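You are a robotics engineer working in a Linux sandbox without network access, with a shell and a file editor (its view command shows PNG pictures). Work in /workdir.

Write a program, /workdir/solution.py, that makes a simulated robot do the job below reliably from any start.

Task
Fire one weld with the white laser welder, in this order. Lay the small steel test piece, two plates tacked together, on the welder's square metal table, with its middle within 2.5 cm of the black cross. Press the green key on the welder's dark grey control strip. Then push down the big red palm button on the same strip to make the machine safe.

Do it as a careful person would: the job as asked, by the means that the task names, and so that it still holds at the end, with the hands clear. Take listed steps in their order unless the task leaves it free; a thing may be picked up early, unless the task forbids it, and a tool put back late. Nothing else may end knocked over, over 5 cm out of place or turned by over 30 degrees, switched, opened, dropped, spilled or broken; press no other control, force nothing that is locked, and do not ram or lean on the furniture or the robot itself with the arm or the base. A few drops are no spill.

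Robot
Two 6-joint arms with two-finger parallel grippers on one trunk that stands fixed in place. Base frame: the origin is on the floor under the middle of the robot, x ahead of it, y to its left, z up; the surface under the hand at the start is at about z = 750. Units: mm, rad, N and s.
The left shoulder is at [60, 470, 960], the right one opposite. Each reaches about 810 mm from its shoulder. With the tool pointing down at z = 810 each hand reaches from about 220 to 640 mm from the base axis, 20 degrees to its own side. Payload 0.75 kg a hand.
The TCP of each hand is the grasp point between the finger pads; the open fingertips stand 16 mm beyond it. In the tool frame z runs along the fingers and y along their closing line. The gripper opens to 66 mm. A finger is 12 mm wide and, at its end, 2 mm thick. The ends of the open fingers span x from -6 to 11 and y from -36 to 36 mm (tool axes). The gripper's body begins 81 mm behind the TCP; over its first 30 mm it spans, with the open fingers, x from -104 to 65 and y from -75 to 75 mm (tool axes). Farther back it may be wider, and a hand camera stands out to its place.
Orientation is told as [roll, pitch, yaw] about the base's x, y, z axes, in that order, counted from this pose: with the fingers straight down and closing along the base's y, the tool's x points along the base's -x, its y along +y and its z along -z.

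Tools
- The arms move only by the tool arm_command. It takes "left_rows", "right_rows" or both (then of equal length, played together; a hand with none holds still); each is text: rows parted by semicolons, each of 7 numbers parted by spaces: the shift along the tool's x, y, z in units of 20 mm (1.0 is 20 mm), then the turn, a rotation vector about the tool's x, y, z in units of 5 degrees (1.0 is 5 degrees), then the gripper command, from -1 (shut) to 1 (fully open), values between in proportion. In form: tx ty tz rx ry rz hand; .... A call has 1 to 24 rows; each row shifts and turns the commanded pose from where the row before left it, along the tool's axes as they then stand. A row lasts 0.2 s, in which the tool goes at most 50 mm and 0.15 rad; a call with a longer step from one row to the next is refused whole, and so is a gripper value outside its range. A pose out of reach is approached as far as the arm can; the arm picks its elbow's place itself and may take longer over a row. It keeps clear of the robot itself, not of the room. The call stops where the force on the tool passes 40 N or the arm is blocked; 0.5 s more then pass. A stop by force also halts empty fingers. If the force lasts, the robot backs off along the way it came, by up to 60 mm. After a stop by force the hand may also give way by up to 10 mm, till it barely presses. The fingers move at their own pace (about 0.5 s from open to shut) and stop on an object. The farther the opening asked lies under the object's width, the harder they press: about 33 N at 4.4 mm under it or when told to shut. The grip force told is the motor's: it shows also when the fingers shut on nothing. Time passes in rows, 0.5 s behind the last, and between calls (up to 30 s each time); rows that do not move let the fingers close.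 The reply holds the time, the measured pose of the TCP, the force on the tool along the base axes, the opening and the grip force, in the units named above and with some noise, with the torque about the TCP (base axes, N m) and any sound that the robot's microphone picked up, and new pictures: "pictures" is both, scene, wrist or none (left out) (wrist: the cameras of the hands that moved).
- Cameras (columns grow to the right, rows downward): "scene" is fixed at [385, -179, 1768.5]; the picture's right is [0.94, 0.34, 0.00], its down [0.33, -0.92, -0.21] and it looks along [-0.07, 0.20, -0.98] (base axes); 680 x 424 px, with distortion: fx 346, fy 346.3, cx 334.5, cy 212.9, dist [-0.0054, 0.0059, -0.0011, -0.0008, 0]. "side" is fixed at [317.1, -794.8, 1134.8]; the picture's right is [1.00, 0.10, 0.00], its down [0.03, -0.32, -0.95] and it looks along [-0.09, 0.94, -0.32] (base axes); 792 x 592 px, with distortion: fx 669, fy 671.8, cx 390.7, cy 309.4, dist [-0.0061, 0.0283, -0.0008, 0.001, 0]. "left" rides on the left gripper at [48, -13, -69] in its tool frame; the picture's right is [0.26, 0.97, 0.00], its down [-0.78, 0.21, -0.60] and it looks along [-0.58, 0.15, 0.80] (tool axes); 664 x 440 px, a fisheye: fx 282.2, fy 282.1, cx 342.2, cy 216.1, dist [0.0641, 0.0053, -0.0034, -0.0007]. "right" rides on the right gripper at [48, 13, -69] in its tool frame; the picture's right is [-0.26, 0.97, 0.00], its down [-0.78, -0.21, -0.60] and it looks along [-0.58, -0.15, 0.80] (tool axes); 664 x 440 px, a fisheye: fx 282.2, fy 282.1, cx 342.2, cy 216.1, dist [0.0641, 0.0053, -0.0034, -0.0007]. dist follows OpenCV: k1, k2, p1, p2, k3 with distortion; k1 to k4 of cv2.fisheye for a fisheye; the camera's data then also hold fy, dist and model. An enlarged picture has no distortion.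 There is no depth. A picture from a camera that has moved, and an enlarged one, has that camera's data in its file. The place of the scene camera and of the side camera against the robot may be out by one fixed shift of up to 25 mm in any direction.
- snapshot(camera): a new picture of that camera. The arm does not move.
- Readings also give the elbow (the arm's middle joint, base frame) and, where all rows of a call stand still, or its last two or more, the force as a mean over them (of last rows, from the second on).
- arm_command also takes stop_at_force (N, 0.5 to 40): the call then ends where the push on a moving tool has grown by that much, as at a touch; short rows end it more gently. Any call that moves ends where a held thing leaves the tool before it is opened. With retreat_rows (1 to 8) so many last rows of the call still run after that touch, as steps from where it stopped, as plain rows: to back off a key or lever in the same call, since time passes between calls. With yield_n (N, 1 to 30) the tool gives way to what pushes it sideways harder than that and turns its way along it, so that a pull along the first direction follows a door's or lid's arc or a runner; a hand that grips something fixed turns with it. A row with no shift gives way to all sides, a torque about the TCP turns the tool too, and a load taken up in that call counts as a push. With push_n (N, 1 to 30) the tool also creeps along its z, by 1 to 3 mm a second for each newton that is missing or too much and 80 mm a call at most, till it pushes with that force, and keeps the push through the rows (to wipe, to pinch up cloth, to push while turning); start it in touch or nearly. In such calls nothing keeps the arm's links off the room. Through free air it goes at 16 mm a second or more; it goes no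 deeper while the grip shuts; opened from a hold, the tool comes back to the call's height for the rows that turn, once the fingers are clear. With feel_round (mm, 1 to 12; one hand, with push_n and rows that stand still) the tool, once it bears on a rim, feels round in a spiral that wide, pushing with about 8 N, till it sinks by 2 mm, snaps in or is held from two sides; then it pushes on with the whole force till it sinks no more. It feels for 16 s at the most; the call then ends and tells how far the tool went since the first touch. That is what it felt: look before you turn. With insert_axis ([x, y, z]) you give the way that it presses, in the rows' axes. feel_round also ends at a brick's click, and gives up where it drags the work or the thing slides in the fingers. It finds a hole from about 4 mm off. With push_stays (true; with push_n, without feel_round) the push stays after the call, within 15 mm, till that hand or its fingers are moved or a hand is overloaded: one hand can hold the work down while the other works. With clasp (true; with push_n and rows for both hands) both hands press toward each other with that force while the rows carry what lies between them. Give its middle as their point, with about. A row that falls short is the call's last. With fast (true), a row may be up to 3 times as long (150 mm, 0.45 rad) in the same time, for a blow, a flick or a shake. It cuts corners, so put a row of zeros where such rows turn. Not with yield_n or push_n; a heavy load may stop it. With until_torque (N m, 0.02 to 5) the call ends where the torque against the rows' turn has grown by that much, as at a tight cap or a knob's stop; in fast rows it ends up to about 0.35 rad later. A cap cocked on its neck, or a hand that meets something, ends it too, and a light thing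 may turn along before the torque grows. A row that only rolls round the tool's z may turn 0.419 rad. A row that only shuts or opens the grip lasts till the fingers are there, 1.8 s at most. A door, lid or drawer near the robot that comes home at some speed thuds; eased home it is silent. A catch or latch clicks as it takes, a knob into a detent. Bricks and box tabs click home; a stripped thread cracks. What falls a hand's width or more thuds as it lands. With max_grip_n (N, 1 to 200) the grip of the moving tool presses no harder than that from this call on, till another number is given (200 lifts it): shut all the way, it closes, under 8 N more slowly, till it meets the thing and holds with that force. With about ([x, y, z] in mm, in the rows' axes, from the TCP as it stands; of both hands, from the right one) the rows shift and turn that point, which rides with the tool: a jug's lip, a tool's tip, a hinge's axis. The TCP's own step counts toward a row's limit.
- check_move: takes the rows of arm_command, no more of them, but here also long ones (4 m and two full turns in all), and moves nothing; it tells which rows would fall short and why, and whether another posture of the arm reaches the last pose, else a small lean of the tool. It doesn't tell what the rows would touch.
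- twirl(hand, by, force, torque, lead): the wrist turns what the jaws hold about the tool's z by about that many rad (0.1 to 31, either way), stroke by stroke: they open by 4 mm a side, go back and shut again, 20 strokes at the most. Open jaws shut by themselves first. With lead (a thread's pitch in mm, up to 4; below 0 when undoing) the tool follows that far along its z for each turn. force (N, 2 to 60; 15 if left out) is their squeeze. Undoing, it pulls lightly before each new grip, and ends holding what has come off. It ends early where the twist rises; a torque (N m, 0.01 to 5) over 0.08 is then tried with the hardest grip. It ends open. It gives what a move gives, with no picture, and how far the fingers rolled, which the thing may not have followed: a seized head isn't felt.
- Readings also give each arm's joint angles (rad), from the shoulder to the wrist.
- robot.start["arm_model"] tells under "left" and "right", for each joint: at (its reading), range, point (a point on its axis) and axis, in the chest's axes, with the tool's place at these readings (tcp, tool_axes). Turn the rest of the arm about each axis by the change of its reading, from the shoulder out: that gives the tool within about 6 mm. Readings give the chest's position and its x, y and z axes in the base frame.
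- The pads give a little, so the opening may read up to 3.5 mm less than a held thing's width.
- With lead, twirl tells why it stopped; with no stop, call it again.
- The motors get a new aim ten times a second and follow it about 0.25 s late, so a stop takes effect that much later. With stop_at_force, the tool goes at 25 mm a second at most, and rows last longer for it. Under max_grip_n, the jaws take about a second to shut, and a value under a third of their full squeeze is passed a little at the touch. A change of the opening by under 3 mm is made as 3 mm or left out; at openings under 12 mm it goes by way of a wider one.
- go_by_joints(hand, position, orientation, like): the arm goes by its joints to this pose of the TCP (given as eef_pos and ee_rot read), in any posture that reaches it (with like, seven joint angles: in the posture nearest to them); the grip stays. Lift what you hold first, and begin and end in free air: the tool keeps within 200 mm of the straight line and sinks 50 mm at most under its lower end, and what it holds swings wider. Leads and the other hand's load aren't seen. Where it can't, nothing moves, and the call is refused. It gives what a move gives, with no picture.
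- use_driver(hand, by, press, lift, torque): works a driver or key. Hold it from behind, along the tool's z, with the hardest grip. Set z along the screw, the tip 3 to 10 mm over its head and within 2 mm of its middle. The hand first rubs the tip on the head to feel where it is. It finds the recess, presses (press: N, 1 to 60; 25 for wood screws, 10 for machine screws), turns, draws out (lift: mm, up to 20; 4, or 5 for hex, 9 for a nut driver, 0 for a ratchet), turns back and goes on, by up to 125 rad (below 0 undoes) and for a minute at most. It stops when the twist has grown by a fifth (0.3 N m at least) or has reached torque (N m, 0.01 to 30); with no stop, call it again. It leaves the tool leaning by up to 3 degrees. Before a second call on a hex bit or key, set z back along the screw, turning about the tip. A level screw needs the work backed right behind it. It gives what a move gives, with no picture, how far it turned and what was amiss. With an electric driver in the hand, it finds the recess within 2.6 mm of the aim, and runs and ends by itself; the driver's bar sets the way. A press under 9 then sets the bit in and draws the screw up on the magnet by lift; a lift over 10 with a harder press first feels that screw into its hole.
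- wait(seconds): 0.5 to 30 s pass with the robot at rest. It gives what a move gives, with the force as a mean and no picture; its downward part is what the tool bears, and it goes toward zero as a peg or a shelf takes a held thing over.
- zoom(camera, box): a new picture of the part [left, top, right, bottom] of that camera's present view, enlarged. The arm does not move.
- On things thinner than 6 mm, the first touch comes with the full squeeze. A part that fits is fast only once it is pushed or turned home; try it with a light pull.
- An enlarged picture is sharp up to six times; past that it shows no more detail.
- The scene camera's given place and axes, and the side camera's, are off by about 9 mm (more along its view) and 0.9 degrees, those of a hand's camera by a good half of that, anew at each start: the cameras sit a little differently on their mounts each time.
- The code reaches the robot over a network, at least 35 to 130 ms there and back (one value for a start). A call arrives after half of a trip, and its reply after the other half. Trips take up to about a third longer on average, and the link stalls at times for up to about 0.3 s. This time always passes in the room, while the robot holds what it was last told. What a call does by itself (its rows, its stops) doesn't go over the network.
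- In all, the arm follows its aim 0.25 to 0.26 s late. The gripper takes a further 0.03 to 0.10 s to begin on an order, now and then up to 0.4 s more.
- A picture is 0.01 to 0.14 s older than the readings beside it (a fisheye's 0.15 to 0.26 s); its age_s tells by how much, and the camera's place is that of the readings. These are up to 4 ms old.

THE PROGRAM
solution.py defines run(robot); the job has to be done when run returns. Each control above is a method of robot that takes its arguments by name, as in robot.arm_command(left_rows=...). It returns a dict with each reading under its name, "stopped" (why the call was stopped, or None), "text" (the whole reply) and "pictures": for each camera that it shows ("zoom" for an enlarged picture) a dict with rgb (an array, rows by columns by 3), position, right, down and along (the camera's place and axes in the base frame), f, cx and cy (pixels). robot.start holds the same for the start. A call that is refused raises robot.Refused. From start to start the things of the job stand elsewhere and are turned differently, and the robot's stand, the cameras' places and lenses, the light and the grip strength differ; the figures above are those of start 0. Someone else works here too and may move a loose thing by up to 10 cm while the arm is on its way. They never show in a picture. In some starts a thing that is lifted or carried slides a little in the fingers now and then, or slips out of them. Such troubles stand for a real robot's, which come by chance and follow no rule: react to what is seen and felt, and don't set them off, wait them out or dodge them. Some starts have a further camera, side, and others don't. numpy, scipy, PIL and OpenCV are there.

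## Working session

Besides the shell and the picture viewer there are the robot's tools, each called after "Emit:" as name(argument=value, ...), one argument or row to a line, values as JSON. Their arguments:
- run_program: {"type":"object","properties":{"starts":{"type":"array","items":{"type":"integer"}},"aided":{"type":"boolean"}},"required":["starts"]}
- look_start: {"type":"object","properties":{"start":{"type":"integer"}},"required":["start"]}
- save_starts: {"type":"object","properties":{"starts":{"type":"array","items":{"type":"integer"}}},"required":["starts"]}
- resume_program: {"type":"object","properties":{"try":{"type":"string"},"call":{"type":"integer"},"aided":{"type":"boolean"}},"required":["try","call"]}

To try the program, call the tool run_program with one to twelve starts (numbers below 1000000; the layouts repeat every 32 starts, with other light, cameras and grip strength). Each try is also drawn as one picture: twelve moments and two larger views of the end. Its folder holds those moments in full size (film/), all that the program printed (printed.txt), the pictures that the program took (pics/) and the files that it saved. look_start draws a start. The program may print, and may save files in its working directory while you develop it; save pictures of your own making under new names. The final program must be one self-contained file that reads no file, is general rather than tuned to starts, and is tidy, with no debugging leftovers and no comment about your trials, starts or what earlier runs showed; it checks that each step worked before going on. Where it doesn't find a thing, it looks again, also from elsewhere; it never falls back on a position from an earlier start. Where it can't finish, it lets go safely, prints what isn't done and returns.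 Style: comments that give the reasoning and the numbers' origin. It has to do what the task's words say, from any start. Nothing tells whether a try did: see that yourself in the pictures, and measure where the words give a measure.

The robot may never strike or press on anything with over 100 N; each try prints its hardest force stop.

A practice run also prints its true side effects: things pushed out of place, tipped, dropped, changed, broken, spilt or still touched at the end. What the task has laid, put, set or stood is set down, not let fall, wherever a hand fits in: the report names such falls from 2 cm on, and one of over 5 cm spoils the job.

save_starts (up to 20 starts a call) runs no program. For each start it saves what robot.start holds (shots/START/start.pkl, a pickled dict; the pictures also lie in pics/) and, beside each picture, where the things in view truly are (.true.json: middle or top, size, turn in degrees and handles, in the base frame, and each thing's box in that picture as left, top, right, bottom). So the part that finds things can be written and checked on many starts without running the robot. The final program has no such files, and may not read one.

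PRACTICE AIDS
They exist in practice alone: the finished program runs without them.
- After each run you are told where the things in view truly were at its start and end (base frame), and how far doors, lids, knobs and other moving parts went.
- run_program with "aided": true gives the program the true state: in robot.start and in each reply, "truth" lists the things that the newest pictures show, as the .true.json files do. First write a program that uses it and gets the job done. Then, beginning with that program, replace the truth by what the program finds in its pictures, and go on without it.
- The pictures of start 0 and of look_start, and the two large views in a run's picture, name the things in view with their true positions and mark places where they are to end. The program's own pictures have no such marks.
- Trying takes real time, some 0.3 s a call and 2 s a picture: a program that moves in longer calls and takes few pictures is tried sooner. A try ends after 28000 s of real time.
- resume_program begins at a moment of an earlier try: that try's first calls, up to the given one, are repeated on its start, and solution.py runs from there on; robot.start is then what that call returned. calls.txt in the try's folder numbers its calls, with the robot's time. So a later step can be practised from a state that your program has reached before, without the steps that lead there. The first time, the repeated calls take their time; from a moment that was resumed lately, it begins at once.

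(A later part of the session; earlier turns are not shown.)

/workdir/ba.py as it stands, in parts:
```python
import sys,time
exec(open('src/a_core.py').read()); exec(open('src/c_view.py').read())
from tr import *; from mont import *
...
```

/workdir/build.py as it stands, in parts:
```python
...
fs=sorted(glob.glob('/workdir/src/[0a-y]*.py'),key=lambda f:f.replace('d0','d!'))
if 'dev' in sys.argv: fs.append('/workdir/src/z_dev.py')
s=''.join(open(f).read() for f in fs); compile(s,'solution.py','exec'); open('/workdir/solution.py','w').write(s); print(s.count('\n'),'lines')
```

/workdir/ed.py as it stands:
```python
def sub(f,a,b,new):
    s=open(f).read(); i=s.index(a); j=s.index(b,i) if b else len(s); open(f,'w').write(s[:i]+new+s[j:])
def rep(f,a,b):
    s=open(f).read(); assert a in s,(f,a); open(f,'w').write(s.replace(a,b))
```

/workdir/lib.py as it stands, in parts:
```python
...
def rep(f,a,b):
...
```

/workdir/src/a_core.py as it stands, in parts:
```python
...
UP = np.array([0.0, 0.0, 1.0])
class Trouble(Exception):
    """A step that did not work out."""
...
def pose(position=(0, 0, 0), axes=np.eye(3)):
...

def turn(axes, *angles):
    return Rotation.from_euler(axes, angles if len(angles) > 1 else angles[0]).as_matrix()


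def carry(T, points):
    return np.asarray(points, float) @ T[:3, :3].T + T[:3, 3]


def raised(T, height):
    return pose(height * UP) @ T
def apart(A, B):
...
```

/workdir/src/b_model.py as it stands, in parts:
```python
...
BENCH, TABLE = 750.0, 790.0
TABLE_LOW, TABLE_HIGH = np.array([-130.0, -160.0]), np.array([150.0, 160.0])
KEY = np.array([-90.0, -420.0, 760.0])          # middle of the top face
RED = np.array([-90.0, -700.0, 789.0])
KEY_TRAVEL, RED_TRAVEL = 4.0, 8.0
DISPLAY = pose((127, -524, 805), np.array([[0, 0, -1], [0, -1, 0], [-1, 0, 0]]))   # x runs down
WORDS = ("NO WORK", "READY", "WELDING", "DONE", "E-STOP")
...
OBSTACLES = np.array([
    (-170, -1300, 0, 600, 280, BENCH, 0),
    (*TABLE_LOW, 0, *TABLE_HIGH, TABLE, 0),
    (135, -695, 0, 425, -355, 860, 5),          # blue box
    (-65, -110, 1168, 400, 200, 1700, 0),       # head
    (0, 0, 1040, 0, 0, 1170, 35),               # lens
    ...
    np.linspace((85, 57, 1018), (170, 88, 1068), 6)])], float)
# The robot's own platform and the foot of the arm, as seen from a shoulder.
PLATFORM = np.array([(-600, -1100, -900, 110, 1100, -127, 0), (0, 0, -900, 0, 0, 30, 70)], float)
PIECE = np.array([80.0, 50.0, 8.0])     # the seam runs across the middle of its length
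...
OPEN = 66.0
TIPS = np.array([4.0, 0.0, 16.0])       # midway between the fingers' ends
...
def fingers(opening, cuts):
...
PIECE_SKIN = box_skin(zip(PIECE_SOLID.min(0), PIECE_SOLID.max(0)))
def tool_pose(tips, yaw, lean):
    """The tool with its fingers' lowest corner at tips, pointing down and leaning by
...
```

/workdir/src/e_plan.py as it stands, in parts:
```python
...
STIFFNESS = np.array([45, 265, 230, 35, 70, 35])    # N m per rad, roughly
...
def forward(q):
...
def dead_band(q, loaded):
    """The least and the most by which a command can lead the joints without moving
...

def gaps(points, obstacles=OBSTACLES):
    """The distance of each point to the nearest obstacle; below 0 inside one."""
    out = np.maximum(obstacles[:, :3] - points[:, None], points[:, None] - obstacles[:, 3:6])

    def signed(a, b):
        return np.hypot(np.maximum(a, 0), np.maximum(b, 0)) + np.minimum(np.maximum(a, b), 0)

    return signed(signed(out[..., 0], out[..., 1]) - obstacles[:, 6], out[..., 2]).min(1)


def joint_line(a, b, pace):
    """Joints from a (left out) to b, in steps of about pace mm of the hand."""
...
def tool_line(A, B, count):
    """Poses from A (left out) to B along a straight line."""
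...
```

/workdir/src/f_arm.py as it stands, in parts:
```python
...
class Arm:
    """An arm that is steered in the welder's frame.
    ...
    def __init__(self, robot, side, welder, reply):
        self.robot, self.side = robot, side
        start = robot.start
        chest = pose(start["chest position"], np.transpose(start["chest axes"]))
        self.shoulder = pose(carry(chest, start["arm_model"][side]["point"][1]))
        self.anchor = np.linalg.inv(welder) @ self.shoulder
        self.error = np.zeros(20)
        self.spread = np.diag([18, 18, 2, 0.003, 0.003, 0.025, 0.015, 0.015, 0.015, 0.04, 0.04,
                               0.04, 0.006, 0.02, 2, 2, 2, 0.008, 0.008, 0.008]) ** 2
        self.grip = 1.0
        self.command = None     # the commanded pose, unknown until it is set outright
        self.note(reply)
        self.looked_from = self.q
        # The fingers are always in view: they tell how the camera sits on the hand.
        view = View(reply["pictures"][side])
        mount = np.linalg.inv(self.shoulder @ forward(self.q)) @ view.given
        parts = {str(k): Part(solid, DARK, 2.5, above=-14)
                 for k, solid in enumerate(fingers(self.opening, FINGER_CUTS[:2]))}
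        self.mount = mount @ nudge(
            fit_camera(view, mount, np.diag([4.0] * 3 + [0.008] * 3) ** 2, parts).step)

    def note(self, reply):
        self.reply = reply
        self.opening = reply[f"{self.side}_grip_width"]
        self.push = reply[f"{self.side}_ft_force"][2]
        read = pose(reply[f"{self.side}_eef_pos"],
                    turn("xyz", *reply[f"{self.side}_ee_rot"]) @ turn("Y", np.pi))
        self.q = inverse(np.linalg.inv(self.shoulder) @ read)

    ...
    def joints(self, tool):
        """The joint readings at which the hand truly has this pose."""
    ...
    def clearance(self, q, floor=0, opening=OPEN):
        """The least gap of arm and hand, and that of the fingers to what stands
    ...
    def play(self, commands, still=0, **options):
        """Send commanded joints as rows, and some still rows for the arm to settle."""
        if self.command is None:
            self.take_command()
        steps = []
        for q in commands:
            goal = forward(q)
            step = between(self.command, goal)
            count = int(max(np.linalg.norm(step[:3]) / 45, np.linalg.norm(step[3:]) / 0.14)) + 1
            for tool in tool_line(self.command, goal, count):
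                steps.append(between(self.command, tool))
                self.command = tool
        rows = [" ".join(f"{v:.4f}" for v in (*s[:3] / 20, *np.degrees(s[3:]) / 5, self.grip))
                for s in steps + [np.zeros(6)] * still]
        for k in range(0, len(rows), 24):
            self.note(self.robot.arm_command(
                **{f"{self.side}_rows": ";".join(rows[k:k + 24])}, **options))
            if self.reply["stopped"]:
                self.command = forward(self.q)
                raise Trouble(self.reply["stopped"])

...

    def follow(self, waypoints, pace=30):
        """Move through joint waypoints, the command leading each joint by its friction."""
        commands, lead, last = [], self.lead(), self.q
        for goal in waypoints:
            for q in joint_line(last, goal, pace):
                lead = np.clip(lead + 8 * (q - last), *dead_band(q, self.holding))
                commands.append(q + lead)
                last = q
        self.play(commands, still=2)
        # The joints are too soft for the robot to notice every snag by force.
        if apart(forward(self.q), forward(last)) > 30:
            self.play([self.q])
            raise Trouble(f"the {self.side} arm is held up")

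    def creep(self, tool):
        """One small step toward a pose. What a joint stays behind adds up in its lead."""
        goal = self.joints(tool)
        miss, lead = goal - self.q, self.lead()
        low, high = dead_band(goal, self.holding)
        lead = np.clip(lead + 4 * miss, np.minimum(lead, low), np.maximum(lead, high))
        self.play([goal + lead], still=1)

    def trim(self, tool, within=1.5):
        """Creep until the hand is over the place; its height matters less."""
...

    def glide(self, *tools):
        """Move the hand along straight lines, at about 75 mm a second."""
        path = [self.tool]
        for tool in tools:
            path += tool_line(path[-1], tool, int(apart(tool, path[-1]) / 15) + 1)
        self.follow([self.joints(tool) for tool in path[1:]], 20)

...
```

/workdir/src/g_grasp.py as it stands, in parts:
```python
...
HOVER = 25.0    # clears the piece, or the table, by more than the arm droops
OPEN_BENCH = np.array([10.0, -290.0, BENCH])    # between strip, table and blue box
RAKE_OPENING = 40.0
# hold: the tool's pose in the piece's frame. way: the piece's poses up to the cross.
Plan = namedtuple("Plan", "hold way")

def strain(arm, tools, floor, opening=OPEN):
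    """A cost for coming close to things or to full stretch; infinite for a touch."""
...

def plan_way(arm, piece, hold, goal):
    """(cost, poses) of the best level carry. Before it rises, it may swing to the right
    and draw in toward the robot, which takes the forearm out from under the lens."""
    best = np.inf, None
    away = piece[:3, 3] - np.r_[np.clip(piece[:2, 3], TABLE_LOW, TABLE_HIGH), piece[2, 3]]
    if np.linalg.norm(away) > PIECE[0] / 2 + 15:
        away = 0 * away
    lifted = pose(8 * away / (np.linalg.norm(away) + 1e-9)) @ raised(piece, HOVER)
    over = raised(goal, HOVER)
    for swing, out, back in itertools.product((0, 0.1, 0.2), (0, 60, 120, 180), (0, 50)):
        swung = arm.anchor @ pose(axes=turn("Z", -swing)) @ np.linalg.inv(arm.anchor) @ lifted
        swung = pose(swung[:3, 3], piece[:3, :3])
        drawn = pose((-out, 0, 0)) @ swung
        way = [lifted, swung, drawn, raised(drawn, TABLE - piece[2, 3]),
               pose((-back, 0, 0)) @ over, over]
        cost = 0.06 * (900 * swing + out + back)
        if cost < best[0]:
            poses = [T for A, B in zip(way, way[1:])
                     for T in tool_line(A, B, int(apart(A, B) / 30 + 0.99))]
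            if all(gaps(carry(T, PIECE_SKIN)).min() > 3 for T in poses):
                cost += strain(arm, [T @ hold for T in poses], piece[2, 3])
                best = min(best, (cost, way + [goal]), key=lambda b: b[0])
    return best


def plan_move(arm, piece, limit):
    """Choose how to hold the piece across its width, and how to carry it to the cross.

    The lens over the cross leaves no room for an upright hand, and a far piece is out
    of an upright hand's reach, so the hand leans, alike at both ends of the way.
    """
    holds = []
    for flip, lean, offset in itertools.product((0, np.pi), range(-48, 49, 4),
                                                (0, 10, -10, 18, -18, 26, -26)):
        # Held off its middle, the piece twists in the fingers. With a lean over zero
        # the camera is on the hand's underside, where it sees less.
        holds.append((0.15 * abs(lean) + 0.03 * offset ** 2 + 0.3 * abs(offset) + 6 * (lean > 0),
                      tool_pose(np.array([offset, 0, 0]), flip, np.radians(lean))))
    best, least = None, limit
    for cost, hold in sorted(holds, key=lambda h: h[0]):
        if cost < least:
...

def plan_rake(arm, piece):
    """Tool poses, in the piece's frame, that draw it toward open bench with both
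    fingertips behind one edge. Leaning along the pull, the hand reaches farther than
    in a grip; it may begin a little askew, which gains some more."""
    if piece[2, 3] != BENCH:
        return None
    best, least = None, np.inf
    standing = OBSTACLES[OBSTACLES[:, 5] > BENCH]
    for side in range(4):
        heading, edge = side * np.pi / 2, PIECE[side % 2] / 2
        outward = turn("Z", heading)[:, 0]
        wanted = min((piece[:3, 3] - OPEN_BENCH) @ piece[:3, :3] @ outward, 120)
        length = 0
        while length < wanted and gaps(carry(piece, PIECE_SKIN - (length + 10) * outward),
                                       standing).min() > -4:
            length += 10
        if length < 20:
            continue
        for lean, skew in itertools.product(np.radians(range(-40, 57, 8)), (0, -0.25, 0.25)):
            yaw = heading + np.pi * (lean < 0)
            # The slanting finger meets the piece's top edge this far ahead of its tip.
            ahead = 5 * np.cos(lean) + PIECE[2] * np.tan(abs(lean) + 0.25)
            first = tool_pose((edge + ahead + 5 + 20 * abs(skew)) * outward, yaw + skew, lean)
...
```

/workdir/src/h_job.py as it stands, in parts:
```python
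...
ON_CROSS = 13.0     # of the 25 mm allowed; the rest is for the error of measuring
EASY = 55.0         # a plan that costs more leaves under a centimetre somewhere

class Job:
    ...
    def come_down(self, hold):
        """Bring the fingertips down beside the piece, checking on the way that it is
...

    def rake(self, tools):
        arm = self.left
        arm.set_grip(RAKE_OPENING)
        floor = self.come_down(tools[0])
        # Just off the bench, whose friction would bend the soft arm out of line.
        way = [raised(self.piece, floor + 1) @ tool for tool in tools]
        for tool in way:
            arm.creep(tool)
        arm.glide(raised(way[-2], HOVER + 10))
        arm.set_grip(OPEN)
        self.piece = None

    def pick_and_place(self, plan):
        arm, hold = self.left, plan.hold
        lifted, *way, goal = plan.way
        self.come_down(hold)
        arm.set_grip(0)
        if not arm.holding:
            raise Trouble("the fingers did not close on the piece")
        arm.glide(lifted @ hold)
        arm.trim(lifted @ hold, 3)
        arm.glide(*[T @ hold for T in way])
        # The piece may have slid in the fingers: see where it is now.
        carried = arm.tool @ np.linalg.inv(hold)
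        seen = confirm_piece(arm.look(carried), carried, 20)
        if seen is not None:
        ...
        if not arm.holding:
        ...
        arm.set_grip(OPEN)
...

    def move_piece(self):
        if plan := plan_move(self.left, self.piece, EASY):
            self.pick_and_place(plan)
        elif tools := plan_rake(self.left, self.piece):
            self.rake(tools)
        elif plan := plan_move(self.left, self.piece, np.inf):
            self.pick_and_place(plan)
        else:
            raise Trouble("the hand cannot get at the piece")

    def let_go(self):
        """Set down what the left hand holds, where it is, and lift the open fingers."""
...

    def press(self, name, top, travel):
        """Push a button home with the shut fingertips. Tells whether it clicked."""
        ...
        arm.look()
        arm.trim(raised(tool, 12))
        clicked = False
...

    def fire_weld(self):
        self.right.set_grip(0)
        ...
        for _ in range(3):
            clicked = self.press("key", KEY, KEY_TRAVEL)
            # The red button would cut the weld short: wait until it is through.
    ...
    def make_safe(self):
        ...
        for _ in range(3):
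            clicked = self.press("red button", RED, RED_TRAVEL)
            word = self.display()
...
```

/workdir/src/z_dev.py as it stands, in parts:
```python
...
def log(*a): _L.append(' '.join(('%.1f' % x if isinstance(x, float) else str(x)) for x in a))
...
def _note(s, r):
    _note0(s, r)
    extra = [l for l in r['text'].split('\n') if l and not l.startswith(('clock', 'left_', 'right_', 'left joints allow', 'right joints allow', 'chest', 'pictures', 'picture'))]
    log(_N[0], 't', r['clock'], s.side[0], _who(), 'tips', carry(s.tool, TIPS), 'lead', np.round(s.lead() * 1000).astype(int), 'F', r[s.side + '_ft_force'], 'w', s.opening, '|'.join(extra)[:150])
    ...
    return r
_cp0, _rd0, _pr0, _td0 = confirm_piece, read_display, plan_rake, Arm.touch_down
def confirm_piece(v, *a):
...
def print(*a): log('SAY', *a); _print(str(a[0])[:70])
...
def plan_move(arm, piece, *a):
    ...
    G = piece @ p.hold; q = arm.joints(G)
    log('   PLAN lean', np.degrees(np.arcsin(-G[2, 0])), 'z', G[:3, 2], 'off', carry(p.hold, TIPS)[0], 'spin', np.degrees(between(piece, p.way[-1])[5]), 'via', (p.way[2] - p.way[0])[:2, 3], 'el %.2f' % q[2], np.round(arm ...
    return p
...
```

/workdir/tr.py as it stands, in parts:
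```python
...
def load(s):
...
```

```bash
cd /workdir && cp -r src src_v1 && python3 - <<'E'
from ed import *
sub('src/a_core.py','def turn(axes','def carry','''def turn(axes, *angles):
    """Turns about the named axes, each riding on the one before."""
    R = np.eye(3)
    for axis, angle in zip(axes, angles):
        R = R @ cv2.Rodrigues(angle * np.eye(3)["XYZ".index(axis)])[0]
    return R


''')
rep('src/f_arm.py','''turn("xyz", *reply[f"{self.side}_ee_rot"]) @ turn("Y", np.pi))''','''turn("ZYXY", *reply[f"{self.side}_ee_rot"][::-1], np.pi))''')
rep('src/b_model.py','''KEY = np.array''','''CROSS = TABLE * UP
KEY = np.array''')
rep('src/b_model.py','''KEY_TRAVEL, RED_TRAVEL = 4.0, 8.0
''','')
rep('src/b_model.py','''# The robot's own platform''','''STANDING = OBSTACLES[1:]    # all but the bench
# The robot's own platform''')
sub('src/g_grasp.py','def plan_way','def plan_rake','''def plan_way(arm, piece, hold, goal):
    """(cost, poses) of the best level carry. It may first swing to the right and draw
    in toward the robot, which takes the forearm out from under the lens. It stays low
    over the bench, and rises only where something stands in the way."""
    best, floor = (np.inf, None), piece[2, 3]
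    away = piece[:3, 3] - np.r_[np.clip(piece[:2, 3], TABLE_LOW, TABLE_HIGH), floor]
    if np.linalg.norm(away) > PIECE[0] / 2 + 15:
        away = 0 * away
    lifted = pose(8 * away / (np.linalg.norm(away) + 1e-9)) @ raised(piece, HOVER)
    over, rise = raised(goal, HOVER), goal[2, 3] - floor
    for swing, out, back in itertools.product((0, 0.1, 0.2), (0, 60, 120, 180), (0, 50)):
        cost = 0.06 * (900 * swing + out + back)
        if cost >= best[0]:
            continue
        swung = arm.anchor @ pose(axes=turn("Z", -swing)) @ np.linalg.inv(arm.anchor) @ lifted
        swung = pose(swung[:3, 3], piece[:3, :3])
        foot = drawn = pose((-out, 0, 0)) @ swung
        short = pose((-back, 0, 0)) @ over
        for T in tool_line(drawn, raised(short, -rise), int(apart(drawn, short) / 20) + 1):
            if (gaps(carry(T, PIECE_SKIN), STANDING).min() < 20
                    or strain(arm, [T @ hold, raised(T, rise) @ hold], floor) > 2):
                break
            foot = T
        way = [lifted, swung, drawn, foot, raised(foot, rise), short, over]
        poses = [T for A, B in zip(way, way[1:])
                 for T in tool_line(A, B, int(apart(A, B) / 30 + 0.99))]
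        if all(gaps(carry(T, PIECE_SKIN)).min() > 3 for T in poses):
            cost += strain(arm, [T @ hold for T in poses], floor)
            best = min(best, (cost, way + [goal]), key=lambda b: b[0])
    return best


def plan_move(arm, piece, place, limit):
    """Choose how to hold the piece across its width, and how to carry it to a place.

    The lens over the cross leaves no room for an upright hand, and a far piece is out
    of an upright hand's reach, so the hand leans, alike at both ends of the way.
    """
    holds = []
    for flip, lean, offset in itertools.product((0, np.pi), range(-48, 49, 4),
                                                (0, 10, -10, 18, -18, 26, -26)):
        # Held off its middle, the piece twists in the fingers. With a lean over zero
        # the camera is on the hand's underside, where it sees less.
        holds.append((0.15 * abs(lean) + 0.03 * offset ** 2 + 0.3 * abs(offset) + 6 * (lean > 0),
                      tool_pose(np.array([offset, 0, 0]), flip, np.radians(lean))))
    best, least = None, limit
    for cost, hold in sorted(holds, key=lambda h: h[0]):
        if cost < least:
            cost += strain(arm, [piece @ hold, raised(piece, HOVER) @ hold], piece[2, 3])
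        if cost >= least:
            continue
        goals = []
        for spin in range(-90, 91, 10):
            goal = pose(place, turn("Z", np.radians(spin)) @ piece[:3, :3])
            tools = [goal @ hold, raised(goal, HOVER) @ hold]
            goals.append((0.05 * abs(spin) + strain(arm, tools, place[2]), goal))
        extra, goal = min(goals, key=lambda g: g[0])
        if cost + extra < least:
            toll, way = plan_way(arm, piece, hold, goal)
            if cost + extra + toll < least:
                least = cost + extra + toll
                best = Plan(hold, way, least)
    return best


''')
rep('src/g_grasp.py','"hold way")','"hold way cost")')
rep('src/g_grasp.py','def plan_rake(arm, piece):','def plan_rake(arm, piece, place):')
rep('src/g_grasp.py','''    standing = OBSTACLES[OBSTACLES[:, 5] > BENCH]
''','')
rep('src/g_grasp.py','standing).min()','STANDING).min()')
rep('src/g_grasp.py','(piece[:3, 3] - OPEN_BENCH)','(piece[:3, 3] - place)')
E
cat > t9.py <<'E'
from lib import *
# nominal plans for all layouts
def arms(s):
    d,T=load(s); o=np.array(T['laser welder table']['top'])*[1,1,0]; c=np.array(T['tacked steel coupon']['centre'])-o
    A=[]
    for side in('left','right'):
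        a=Arm.__new__(Arm); a.side=side; a.shoulder=pose((60,470 if side=='left' else -470,960)); a.anchor=pose(-o)@a.shoulder; a.error=np.zeros(20); a.error[12:14]=SAG; A.append(a)
    return A,o,c
SAG=0
def desc(a,P,p):
    if p is None: return '-'
    G=P@p.hold
    return 'c%.0f lean %.0f off %.0f el %.2f cl %s'%(p.cost,np.degrees(np.arcsin(-G[2,0])),carry(p.hold,TIPS)[0],a.joints(G)[2],np.round(a.clearance(a.joints(G),750)))
if __name__=='__main__':
  for s in range(32):
    (L,R),o,c=arms(s); P=pose((c[0],c[1],750),turn('Z',np.pi/2)); t=time.time()
    p=plan_move(L,P,CROSS,np.inf); t1=time.time()-t
    r=plan_move(R,P,np.array([10,10-o[1],750]),np.inf) if p is None or p.cost>25 else None
    print(s,c[:2],desc(L,P,p),'| R',desc(R,P,r),'%.1f'%t1, '' if p is None else p.way[3][:2,3])
E
export OMP_NUM_THREADS=1; python3 t9.py
```

```text
0 [ -23. -328.] c26 lean 44 off 10 el 1.47 cl [22.  6.] | R c4 lean -24 off 0 el 1.00 cl [54. 20.] 4.7 [ -21.6 -308.7]
1 [ 153. -260.] c69 lean -24 off 0 el 0.67 cl [ 6. 43.] | R - 2.4 [ -30.3 -222.9]
2 [ -20. -245.] c25 lean -24 off 0 el 1.53 cl [22. 29.] | R c32 lean -36 off -10 el 0.72 cl [31.  3.] 5.7 [ -22.3 -226.2]
3 [  32. -380.] c14 lean -24 off 0 el 1.20 cl [23. 41.] | R - 5.0 [ -29.1 -361. ]
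4 [ -23. -292.] c16 lean -24 off 0 el 1.59 cl [22.  8.] | R - 2.8 [ -28.4 -233.6]
5 [ 123. -270.] - | R - 0.9 
6 [  36. -313.] c17 lean -24 off 0 el 1.25 cl [24. 54.] | R - 3.8 [ -30.5 -234.8]
7 [ -14. -218.] c12 lean -24 off 0 el 1.58 cl [22.  9.] | R - 1.8 [ -74. -218.]
8 [  38. -308.] c19 lean -24 off 0 el 1.26 cl [22. 57.] | R - 4.9 [ -29. -231.]
9 [  89. -329.] c22 lean -24 off 0 el 0.85 cl [17. 19.] | R - 9.4 [ -31. -329.]
10 [   7. -381.] c14 lean -24 off 0 el 1.51 cl [36. 38.] | R - 4.1 [ -39.6 -410.4]
11 [ 100. -357.] c45 lean 28 off 18 el 0.77 cl [21.  7.] | R - 3.8 [ -31.1 -225.5]
12 [ 145. -259.] - | R - 0.5 
13 [  59. -275.] c22 lean -24 off 0 el 0.99 cl [22. 57.] | R - 7.2 [ -28.8 -360.3]
14 [ 119. -262.] c32 lean -24 off 0 el 0.98 cl [14. 45.] | R - 10.4 [ -27.7 -330.1]
15 [  89. -206.] c93 lean -20 off -10 el 1.10 cl [ 2. 12.] | R - 4.5 [ -91. -214.]
16 [  56. -336.] c18 lean -24 off 0 el 1.26 cl [33. 24.] | R - 7.0 [ -46.6 -375.5]
17 [  59. -209.] c6 lean -24 off 0 el 0.98 cl [48. 45.] | R - 0.5 [  59. -217.]
18 [-107. -242.] c7 lean -24 off 0 el 0.84 cl [44. 14.] | R - 1.0 [-107. -242.]
19 [  37. -283.] c20 lean -24 off 0 el 1.10 cl [22. 65.] | R - 4.9 [ -52.  -363.8]
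20 [   5. -310.] c15 lean -24 off 0 el 1.19 cl [23. 32.] | R - 2.8 [ -44.7 -344. ]
21 [ 107. -252.] c45 lean -28 off -18 el 0.84 cl [12. 48.] | R - 9.0 [ -15.8 -232.6]
22 [  -3. -268.] c30 lean -24 off 0 el 1.41 cl [22. 36.] | R c2 lean -16 off 0 el 0.93 cl [55. 21.] 5.7 [  -9.7 -229.7]
23 [   0. -218.] c6 lean -24 off 0 el 0.88 cl [48. 34.] | R - 0.9 [   0. -218.]
24 [  24. -235.] c4 lean -28 off 0 el 0.96 cl [49. 44.] | R - 0.9 [  24. -235.]
25 [ -39. -264.] c13 lean -24 off 0 el 1.55 cl [22. 19.] | R - 1.6 [ -39. -264.]
26 [ -33. -330.] c22 lean -20 off 0 el 0.80 cl [58. 15.] | R - 2.8 [ -33. -330.]
27 [ -65. -201.] c5 lean -28 off 0 el 1.28 cl [41. 32.] | R - 1.2 [ -65. -209.]
28 [ 151. -213.] - | R - 1.1 
29 [ -92. -217.] c7 lean -24 off 0 el 0.84 cl [48. 35.] | R - 1.8 [ -92. -217.]
30 [  74. -355.] c27 lean -40 off 0 el 0.77 cl [16. 12.] | R - 3.8 [ -46. -355.]
31 [  72. -367.] c25 lean -36 off 10 el 1.29 cl [20.  8.] | R - 7.0 [ -48. -367.]
```

```bash
cd /workdir && python3 - <<'E'
from ed import *
# arm changes
rep('src/e_plan.py','def gaps(points','''def wind_up(q):
    """The lead that makes the fingertips push down by a newton, and not sideways."""
    slope = [carry(forward(q + 1e-4 * e) - forward(q), TIPS)[2] / 1e-4 for e in np.eye(6)]
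    return -np.array(slope) / 1000 / STIFFNESS


def gaps(points''')
f='src/f_arm.py'
rep(f,'''        self.grip = 1.0
''','''        self.grip = 1.0
        self.clicks = 0
''')
rep(f,'''        read = pose(reply''','''        self.clicks += "click" in str(reply.get("heard"))
        read = pose(reply''')
rep(f,'''                self.command = forward(self.q)
                raise Trouble''','''                self.command = forward(self.resting())      # as the robot does at a stop
                raise Trouble''')
sub(f,'    def follow(self','    def creep','''    def resting(self):
        """The commanded joints that carry the arm where it is, pushing nowhere."""
        return self.q + np.mean(dead_band(self.q, self.holding), axis=0)

    def follow(self, waypoints, pace=30, force=0):
        """Move through joint waypoints, the command leading each joint by its friction
        and, if asked, bearing down with a force."""
        commands, lead, last = [], self.lead(), self.q
        for goal in waypoints:
            for q in joint_line(last, goal, pace):
                lead = np.clip(lead + 8 * (q - last), *dead_band(q, self.holding))
                commands.append(q + lead + force * wind_up(q))
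                last = q
        self.play(commands, still=2)
        # The joints are too soft for the robot to notice every snag by force.
        if apart(forward(self.q), forward(last)) > 30:
            self.play([self.resting()])
            raise Trouble(f"the {self.side} arm is held up")

''')
sub(f,'    def glide(self',None,'''    def glide(self, *tools, pace=20, force=0):
        """Move the hand along straight lines."""
        path = [self.tool]
        for tool in tools:
            path += tool_line(path[-1], tool, int(apart(tool, path[-1]) / 15) + 1)
        self.follow([self.joints(tool) for tool in path[1:]], pace, force)

    def bear(self, rest, force):
        """Push down with a force, counted from the commanded joints of a rest."""
        self.play([rest + force * wind_up(self.q)], still=1)

    def touch_down(self, tool):
        """Lower the hand by short steps until it rests on something, at most 10 mm past
        a pose. Returns its height over that pose."""
        def height():
            return (self.tool - tool)[2, 3]

        for _ in range(40):
            last = height()
            self.creep(raised(tool, last - max(2.5, 0.35 * last)))
            if last - height() < 0.7:
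                # Friction alone can hold it against 5 N; high up, make doubly sure.
                last = height()
                self.bear(self.resting(), 10 if last < 2.5 else 15)
                if last - height() < 1:
                    break
            if height() < -10:
                break
        self.bear(self.resting(), 3)
        return height()

    def set_grip(self, opening):
        if self.grip != 2 * opening / OPEN - 1:
            self.grip = 2 * opening / OPEN - 1
            self.play([], still=5)


''')
sub('src/g_grasp.py','def plan_rake',None,'''def plan_slide(arm, piece, place):
    """Choose how to slide the piece toward a place with both fingertips on its top.
    That takes no room beside it, and reaches some 8 cm farther than a grip."""
    if piece[2, 3] != BENCH:
        return None
    pulls = [pose(length * turn("Z", heading)[:, 0]) @ piece
             for heading in np.radians(range(0, 360, 20)) for length in (50, 100)]
    pulls = [(np.linalg.norm(end[:3, 3] - place) - np.linalg.norm(piece[:3, 3] - place), end)
             for end in pulls if all(gaps(carry(T, PIECE_SKIN), STANDING).min() > 3 * k - 3
                                     for k, T in enumerate(tool_line(piece, end, 5)))]
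    pulls = sorted((p for p in pulls if p[0] < -20), key=lambda p: p[0])
    holds = []
    for along, across, yaw, lean in itertools.product(
            (0, -15, 15), (0,), np.radians(range(0, 360, 20)), np.radians(range(-40, 41, 10))):
        hold = tool_pose(np.array([along, across, PIECE[2]]), yaw, lean)
        holds.append((12 * abs(lean) + 6 * (lean > 0) + 0.5 * abs(along), hold))
    best, least = None, np.inf
    for cost, hold in sorted(holds, key=lambda h: h[0]):
        if pulls and cost + 0.3 * pulls[0][0] < least:
            cost += strain(arm, [piece @ hold, raised(piece, HOVER) @ hold], BENCH, SLIDE_OPENING)
        for loss, end in pulls:
            if cost + 0.3 * loss >= least:
                break
            way = tool_line(piece, end, 3) + [raised(end, HOVER)]
            total = cost + 0.3 * loss + strain(arm, [T @ hold for T in way], BENCH, SLIDE_OPENING)
            if total < least:
                best, least = Plan(hold, [end], total), total
    return best


''')
rep('src/g_grasp.py','RAKE_OPENING = 40.0','SLIDE_OPENING = 24.0')
f='src/h_job.py'
sub(f,'    def rake(self','    def pick_and_place','''    def slide(self, plan):
        arm = self.left
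        arm.set_grip(SLIDE_OPENING)
        floor = self.come_down(plan.hold)
        arm.glide(raised(plan.way[-1], floor) @ plan.hold, pace=6, force=10)
        arm.bear(arm.resting(), 0)
        arm.glide(raised(arm.tool, HOVER + 5))
        arm.set_grip(OPEN)
        self.piece = None

''')
sub(f,'    def move_piece','    def let_go','''    def move_piece(self):
        if plan := plan_move(self.left, self.piece, CROSS, EASY):
            self.pick_and_place(plan)
        elif plan := plan_slide(self.left, self.piece, OPEN_BENCH):
            self.slide(plan)
        elif plan := plan_move(self.left, self.piece, CROSS, np.inf):
            self.pick_and_place(plan)
        else:
            raise Trouble("the hand cannot get at the piece")

''')
rep(f,'EASY = 55.0','EASY = 40.0')
sub(f,'        arm.trim(raised(tool, 12))','    def fire_weld','''        arm.trim(raised(tool, 10))
        arm.trim(raised(tool, 4))
        rest, before = arm.resting(), arm.clicks
        for force in range(8, 54, 3):
            clicked = arm.clicks > before       # one step more, then it is surely home
            arm.bear(rest, force)
            # A stiff button takes 25 N, and friction adds some 7 N to the reading.
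            if clicked or arm.push > 33:
                break
        arm.glide(raised(tool, 60))
        return arm.clicks > before

''')
rep(f,'def press(self, name, top, travel)','def press(self, name, top)')
rep(f,', KEY, KEY_TRAVEL)',', KEY)')
rep(f,', RED, RED_TRAVEL)',', RED)')
f='src/z_dev.py'
rep(f,'read_display, plan_rake,','read_display, plan_slide,')
sub(f,'def plan_rake','def _td','''def plan_slide(arm, piece, *a):
    p = _pr0(arm, piece, *a)
    log('   SLIDE', arm.side, p and ((piece @ p.hold)[:3, 2], float((piece @ p.hold)[2, 0].round(2)), carry(p.hold, TIPS), p.way[-1][:2, 3], round(p.cost))); return p
''')
rep(f,"'pictures', 'picture'))","'pictures', 'picture', 'stops so far'))")
rep(f,"log('   PLAN lean',","log('   PLAN', arm.side, 'cost', float(p.cost), 'lean',")
E
cat > t10.py <<'E'
from t9 import *
for s in map(int,sys.argv[1:]):
    (L,R),o,c=arms(s); P=pose((c[0],c[1],750),turn('Z',np.pi/2)); t=time.time()
    p=plan_slide(L,P,OPEN_BENCH); G=P@p.hold
    print(s,c[:2],desc(L,P,p),G[:3,2],p.way[-1][:2,3],L.joints(G),'%.1f'%(time.time()-t))
E
export OMP_NUM_THREADS=1; python3 t10.py 1 5 11 12 15 21 28 30; python3 build.py dev
```

```text
1 [ 153. -260.] c-23 lean -20 off 0 el 0.89 cl [19. 33.] [ 0.3 -0.1 -0.9] [  59.  -294.2] [-0.7  1.   0.9  0.2  0.9  2.5] 0.2
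5 [ 123. -270.] c-23 lean -20 off 0 el 1.01 cl [34. 28.] [ 0.3 -0.1 -0.9] [  29.  -304.2] [-0.9  1.   1.   0.3  0.9  2.3] 0.2
11 [ 100. -357.] c-18 lean -30 off 0 el 0.92 cl [15. 24.] [ 0.4 -0.2 -0.9] [  23.4 -292.7] [-1.   1.   0.9  0.3  0.7  2.5] 0.5
12 [ 145. -259.] c-23 lean -30 off 0 el 0.89 cl [36. 34.] [ 0.5 -0.1 -0.9] [  51.  -293.2] [-0.8  1.1  0.9  0.4  0.8  2.3] 0.3
15 [  89. -206.] c-27 lean -10 off 0 el 1.06 cl [52. -3.] [ 0.2 -0.  -1. ] [  12.4 -270.3] [-0.7  0.9  1.1  0.1  1.   2.5] 0.2
21 [ 107. -252.] c-26 lean -20 off 0 el 0.96 cl [29. 32.] [ 0.1 -0.3 -0.9] [  13.  -286.2] [-0.7  1.   1.  -0.2  0.9 -2.5] 0.1
28 [ 151. -213.] c-27 lean -10 off 0 el 0.87 cl [32.  2.] [ 0.2 -0.  -1. ] [  57.  -247.2] [-0.6  1.   0.9  0.1  1.1  2.7] 0.2
30 [  74. -355.] c-15 lean -30 off 0 el 0.80 cl [30. 44.] [ 0.4 -0.2 -0.9] [  -2.6 -290.7] [-0.9  1.1  0.8  0.3  0.8  2.6] 0.3
1296 lines
```

Emit:
run_program(
  starts=[12,15,11,5],
  aided=true,
)

```text
start 12: the program ran to its end; ended at 93 s after 32 calls; force stops 0; side effects: none; picture: runs/011_start12/film.png
truly, at the start (base frame, mm): tacked steel coupon middle [565.0, 41.0, 754.0], turned -90.0 degrees; laser welder table top [420.0, 300.0, 790.0], turned -90.0 degrees; laser welder weld key middle [330.0, -120.0, 756.0], slid to -0.0 (shut 0.0, open 4.0); laser welder emergency stop middle [330.0, -400.0, 774.0], slid to 0.0 (shut 0.0, open 8.0); laser welder main switch middle [330.0, 0.0, 761.0], turned to 90.0 degrees (shut 0.0, open 90.0)
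truly, at the end (base frame, mm): tacked steel coupon middle [645.0, 32.0, 754.0], turned -87.0 degrees; laser welder table top [420.0, 300.0, 790.0], turned -90.0 degrees; laser welder weld key middle [330.0, -120.0, 756.0], slid to -0.0 (shut 0.0, open 4.0); laser welder emergency stop middle [330.0, -400.0, 774.0], slid to 0.0 (shut 0.0, open 8.0); scanner turntable power switch middle [287.0, -692.0, 742.0], turned to -0.0 degrees (shut 0.0, open 50.0); laser welder main switch middle [330.0, 0.0, 761.0], turned to 90.0 degrees (shut 0.0, open 90.0); scanner turntable platter middle [420.0, -780.0, 782.0], turned to 0.0 degrees (shut 0.0, open 360.0)
truly, parts that move: laser welder weld key slides from 0 (shut) to 4 (open) mm: -0 at the start, -0 to -0 on the way, -0 at the end; laser welder emergency stop slides from 0 (shut) to 8 (open) mm: 0 at the start, 0 to 0 on the way, 0 at the end; laser welder main switch turns from 0 (shut) to 90 (open) degrees: 90 at the start, 90 to 90 on the way, 90 at the end; scanner turntable power switch turns from 0 (shut) to 50 (open) degrees: -0 at the start, -0 to -0 on the way, -0 at the end; scanner turntable platter turns from 0 (shut) to 360 (open) degrees: 0 at the start, 0 to 0 on the way, 0 at the end
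Trying again: the piece is not where it was
Trying again: the hand cannot get at the piece
Trying again: the hand cannot get at the piece
Trying again: the hand cannot get at the piece
Trying again: the hand cannot get at the piece
Trying again: the hand cannot get at the piece
Trying again: the hand cannot get at the piece
Trying again: the hand cannot get at the piece
Trying again: the hand cannot get at the piece
Trying again: the hand cannot get at the piece
Not done: lay the piece on the cross, fire the weld, push the red butt

start 15: the program ran to its end; ended at 308 s after 163 calls; force stops 0; side effects: none; picture: runs/011_start15/film.png
truly, at the start (base frame, mm): tacked steel coupon middle [509.0, 94.0, 754.0], turned -90.0 degrees; laser welder table top [420.0, 300.0, 790.0], turned -90.0 degrees; laser welder weld key middle [330.0, -120.0, 756.0], slid to -0.0 (shut 0.0, open 4.0); laser welder emergency stop middle [330.0, -400.0, 774.0], slid to 0.0 (shut 0.0, open 8.0); laser welder main switch middle [330.0, 0.0, 761.0], turned to 90.0 degrees (shut 0.0, open 90.0)
truly, at the end (base frame, mm): tacked steel coupon middle [420.0, 301.0, 794.0], turned -63.0 degrees; laser welder table top [420.0, 300.0, 790.0], turned -90.0 degrees; laser welder weld key middle [330.0, -120.0, 756.0], slid to -0.0 (shut 0.0, open 4.0); laser welder emergency stop middle [330.0, -400.0, 766.0], slid to 8.0 (shut 0.0, open 8.0); scanner turntable power switch middle [287.0, -692.0, 742.0], turned to -0.0 degrees (shut 0.0, open 50.0); laser welder main switch middle [330.0, 0.0, 761.0], turned to 90.0 degrees (shut 0.0, open 90.0); scanner turntable platter middle [420.0, -780.0, 782.0], turned to 0.0 degrees (shut 0.0, open 360.0)
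truly, parts that move: laser welder weld key slides from 0 (shut) to 4 (open) mm: -0 at the start, -0 to 4 on the way, -0 at the end; laser welder emergency stop slides from 0 (shut) to 8 (open) mm: 0 at the start, 0 to 8 on the way, 8 at the end; laser welder main switch turns from 0 (shut) to 90 (open) degrees: 90 at the start, 90 to 90 on the way, 90 at the end; scanner turntable power switch turns from 0 (shut) to 50 (open) degrees: -0 at the start, -0 to -0 on the way, -0 at the end; scanner turntable platter turns from 0 (shut) to 360 (open) degrees: 0 at the start, 0 to 0 on the way, 0 at the end
Trying again: stopped in row 20 (left hand): the held thing left the t
Trying again: stopped in row 4 (left hand): the held thing left the to
Trying again: stopped in row 4 (left hand): the held thing left the to
Done: the piece lies on the cross, one weld is fired, the machine is s

start 11: the program ran to its end; ended at 196 s after 108 calls; force stops 0; side effects: none; picture: runs/011_start11/film.png
truly, at the start (base frame, mm): tacked steel coupon middle [470.0, -57.0, 754.0], turned -90.0 degrees; laser welder table top [370.0, 300.0, 790.0], turned -90.0 degrees; laser welder weld key middle [280.0, -120.0, 756.0], slid to -0.0 (shut 0.0, open 4.0); laser welder emergency stop middle [280.0, -400.0, 774.0], slid to 0.0 (shut 0.0, open 8.0); laser welder argon valve middle [650.0, 880.0, 1050.0], turned to 90.0 degrees (shut 0.0, open 90.0); laser welder main switch middle [280.0, 0.0, 761.0], turned to 90.0 degrees (shut 0.0, open 90.0)
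truly, at the end (base frame, mm): tacked steel coupon middle [369.0, 302.0, 794.0], turned -59.0 degrees; laser welder table top [370.0, 300.0, 790.0], turned -90.0 degrees; laser welder weld key middle [280.0, -120.0, 756.0], slid to -0.0 (shut 0.0, open 4.0); laser welder emergency stop middle [280.0, -400.0, 766.0], slid to 8.0 (shut 0.0, open 8.0); scanner turntable power switch middle [237.0, -692.0, 742.0], turned to -0.0 degrees (shut 0.0, open 50.0); laser welder main switch middle [280.0, 0.0, 761.0], turned to 90.0 degrees (shut 0.0, open 90.0)
truly, parts that move: laser welder weld key slides from 0 (shut) to 4 (open) mm: -0 at the start, -0 to 3.7 on the way, -0 at the end; laser welder emergency stop slides from 0 (shut) to 8 (open) mm: 0 at the start, 0 to 8 on the way, 8 at the end; laser welder argon valve turns from 0 (shut) to 90 (open) degrees: 90 at the start, 90 to 90 on the way, 90 at the end; laser welder main switch turns from 0 (shut) to 90 (open) degrees: 90 at the start, 90 to 90 on the way, 90 at the end; scanner turntable power switch turns from 0 (shut) to 50 (open) degrees: -0 at the start, -0 to -0 on the way, -0 at the end; scanner turntable platter turns from 0 (shut) to 360 (open) degrees: 0 at the start, 0 to 0 on the way, 0 at the end
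Done: the piece lies on the cross, one weld is fired, the machine is s

start 5: the program ran to its end; ended at 198 s after 105 calls; force stops 0; side effects: none; picture: runs/011_start5/film.png
truly, at the start (base frame, mm): tacked steel coupon middle [493.0, 30.0, 754.0], turned -90.0 degrees; laser welder table top [370.0, 300.0, 790.0], turned -90.0 degrees; laser welder weld key middle [280.0, -120.0, 756.0], slid to -0.0 (shut 0.0, open 4.0); laser welder emergency stop middle [280.0, -400.0, 774.0], slid to 0.0 (shut 0.0, open 8.0); laser welder main switch middle [280.0, 0.0, 761.0], turned to 90.0 degrees (shut 0.0, open 90.0)
truly, at the end (base frame, mm): tacked steel coupon middle [374.0, 300.0, 794.0], turned -64.0 degrees; laser welder table top [370.0, 300.0, 790.0], turned -90.0 degrees; laser welder weld key middle [280.0, -120.0, 756.0], slid to -0.0 (shut 0.0, open 4.0); laser welder emergency stop middle [280.0, -400.0, 766.0], slid to 8.0 (shut 0.0, open 8.0); scanner turntable power switch middle [237.0, -692.0, 742.0], turned to -0.0 degrees (shut 0.0, open 50.0); laser welder main switch middle [280.0, 0.0, 761.0], turned to 90.0 degrees (shut 0.0, open 90.0); scanner turntable platter middle [370.0, -780.0, 782.0], turned to 0.0 degrees (shut 0.0, open 360.0)
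truly, parts that move: laser welder weld key slides from 0 (shut) to 4 (open) mm: -0 at the start, -0 to 4 on the way, -0 at the end; laser welder emergency stop slides from 0 (shut) to 8 (open) mm: 0 at the start, 0 to 8 on the way, 8 at the end; laser welder main switch turns from 0 (shut) to 90 (open) degrees: 90 at the start, 90 to 90 on the way, 90 at the end; scanner turntable power switch turns from 0 (shut) to 50 (open) degrees: -0 at the start, -0 to -0 on the way, -0 at the end; scanner turntable platter turns from 0 (shut) to 360 (open) degrees: 0 at the start, 0 to 0 on the way, 0 at the end
Done: the piece lies on the cross, one weld is fired, the machine is s
```

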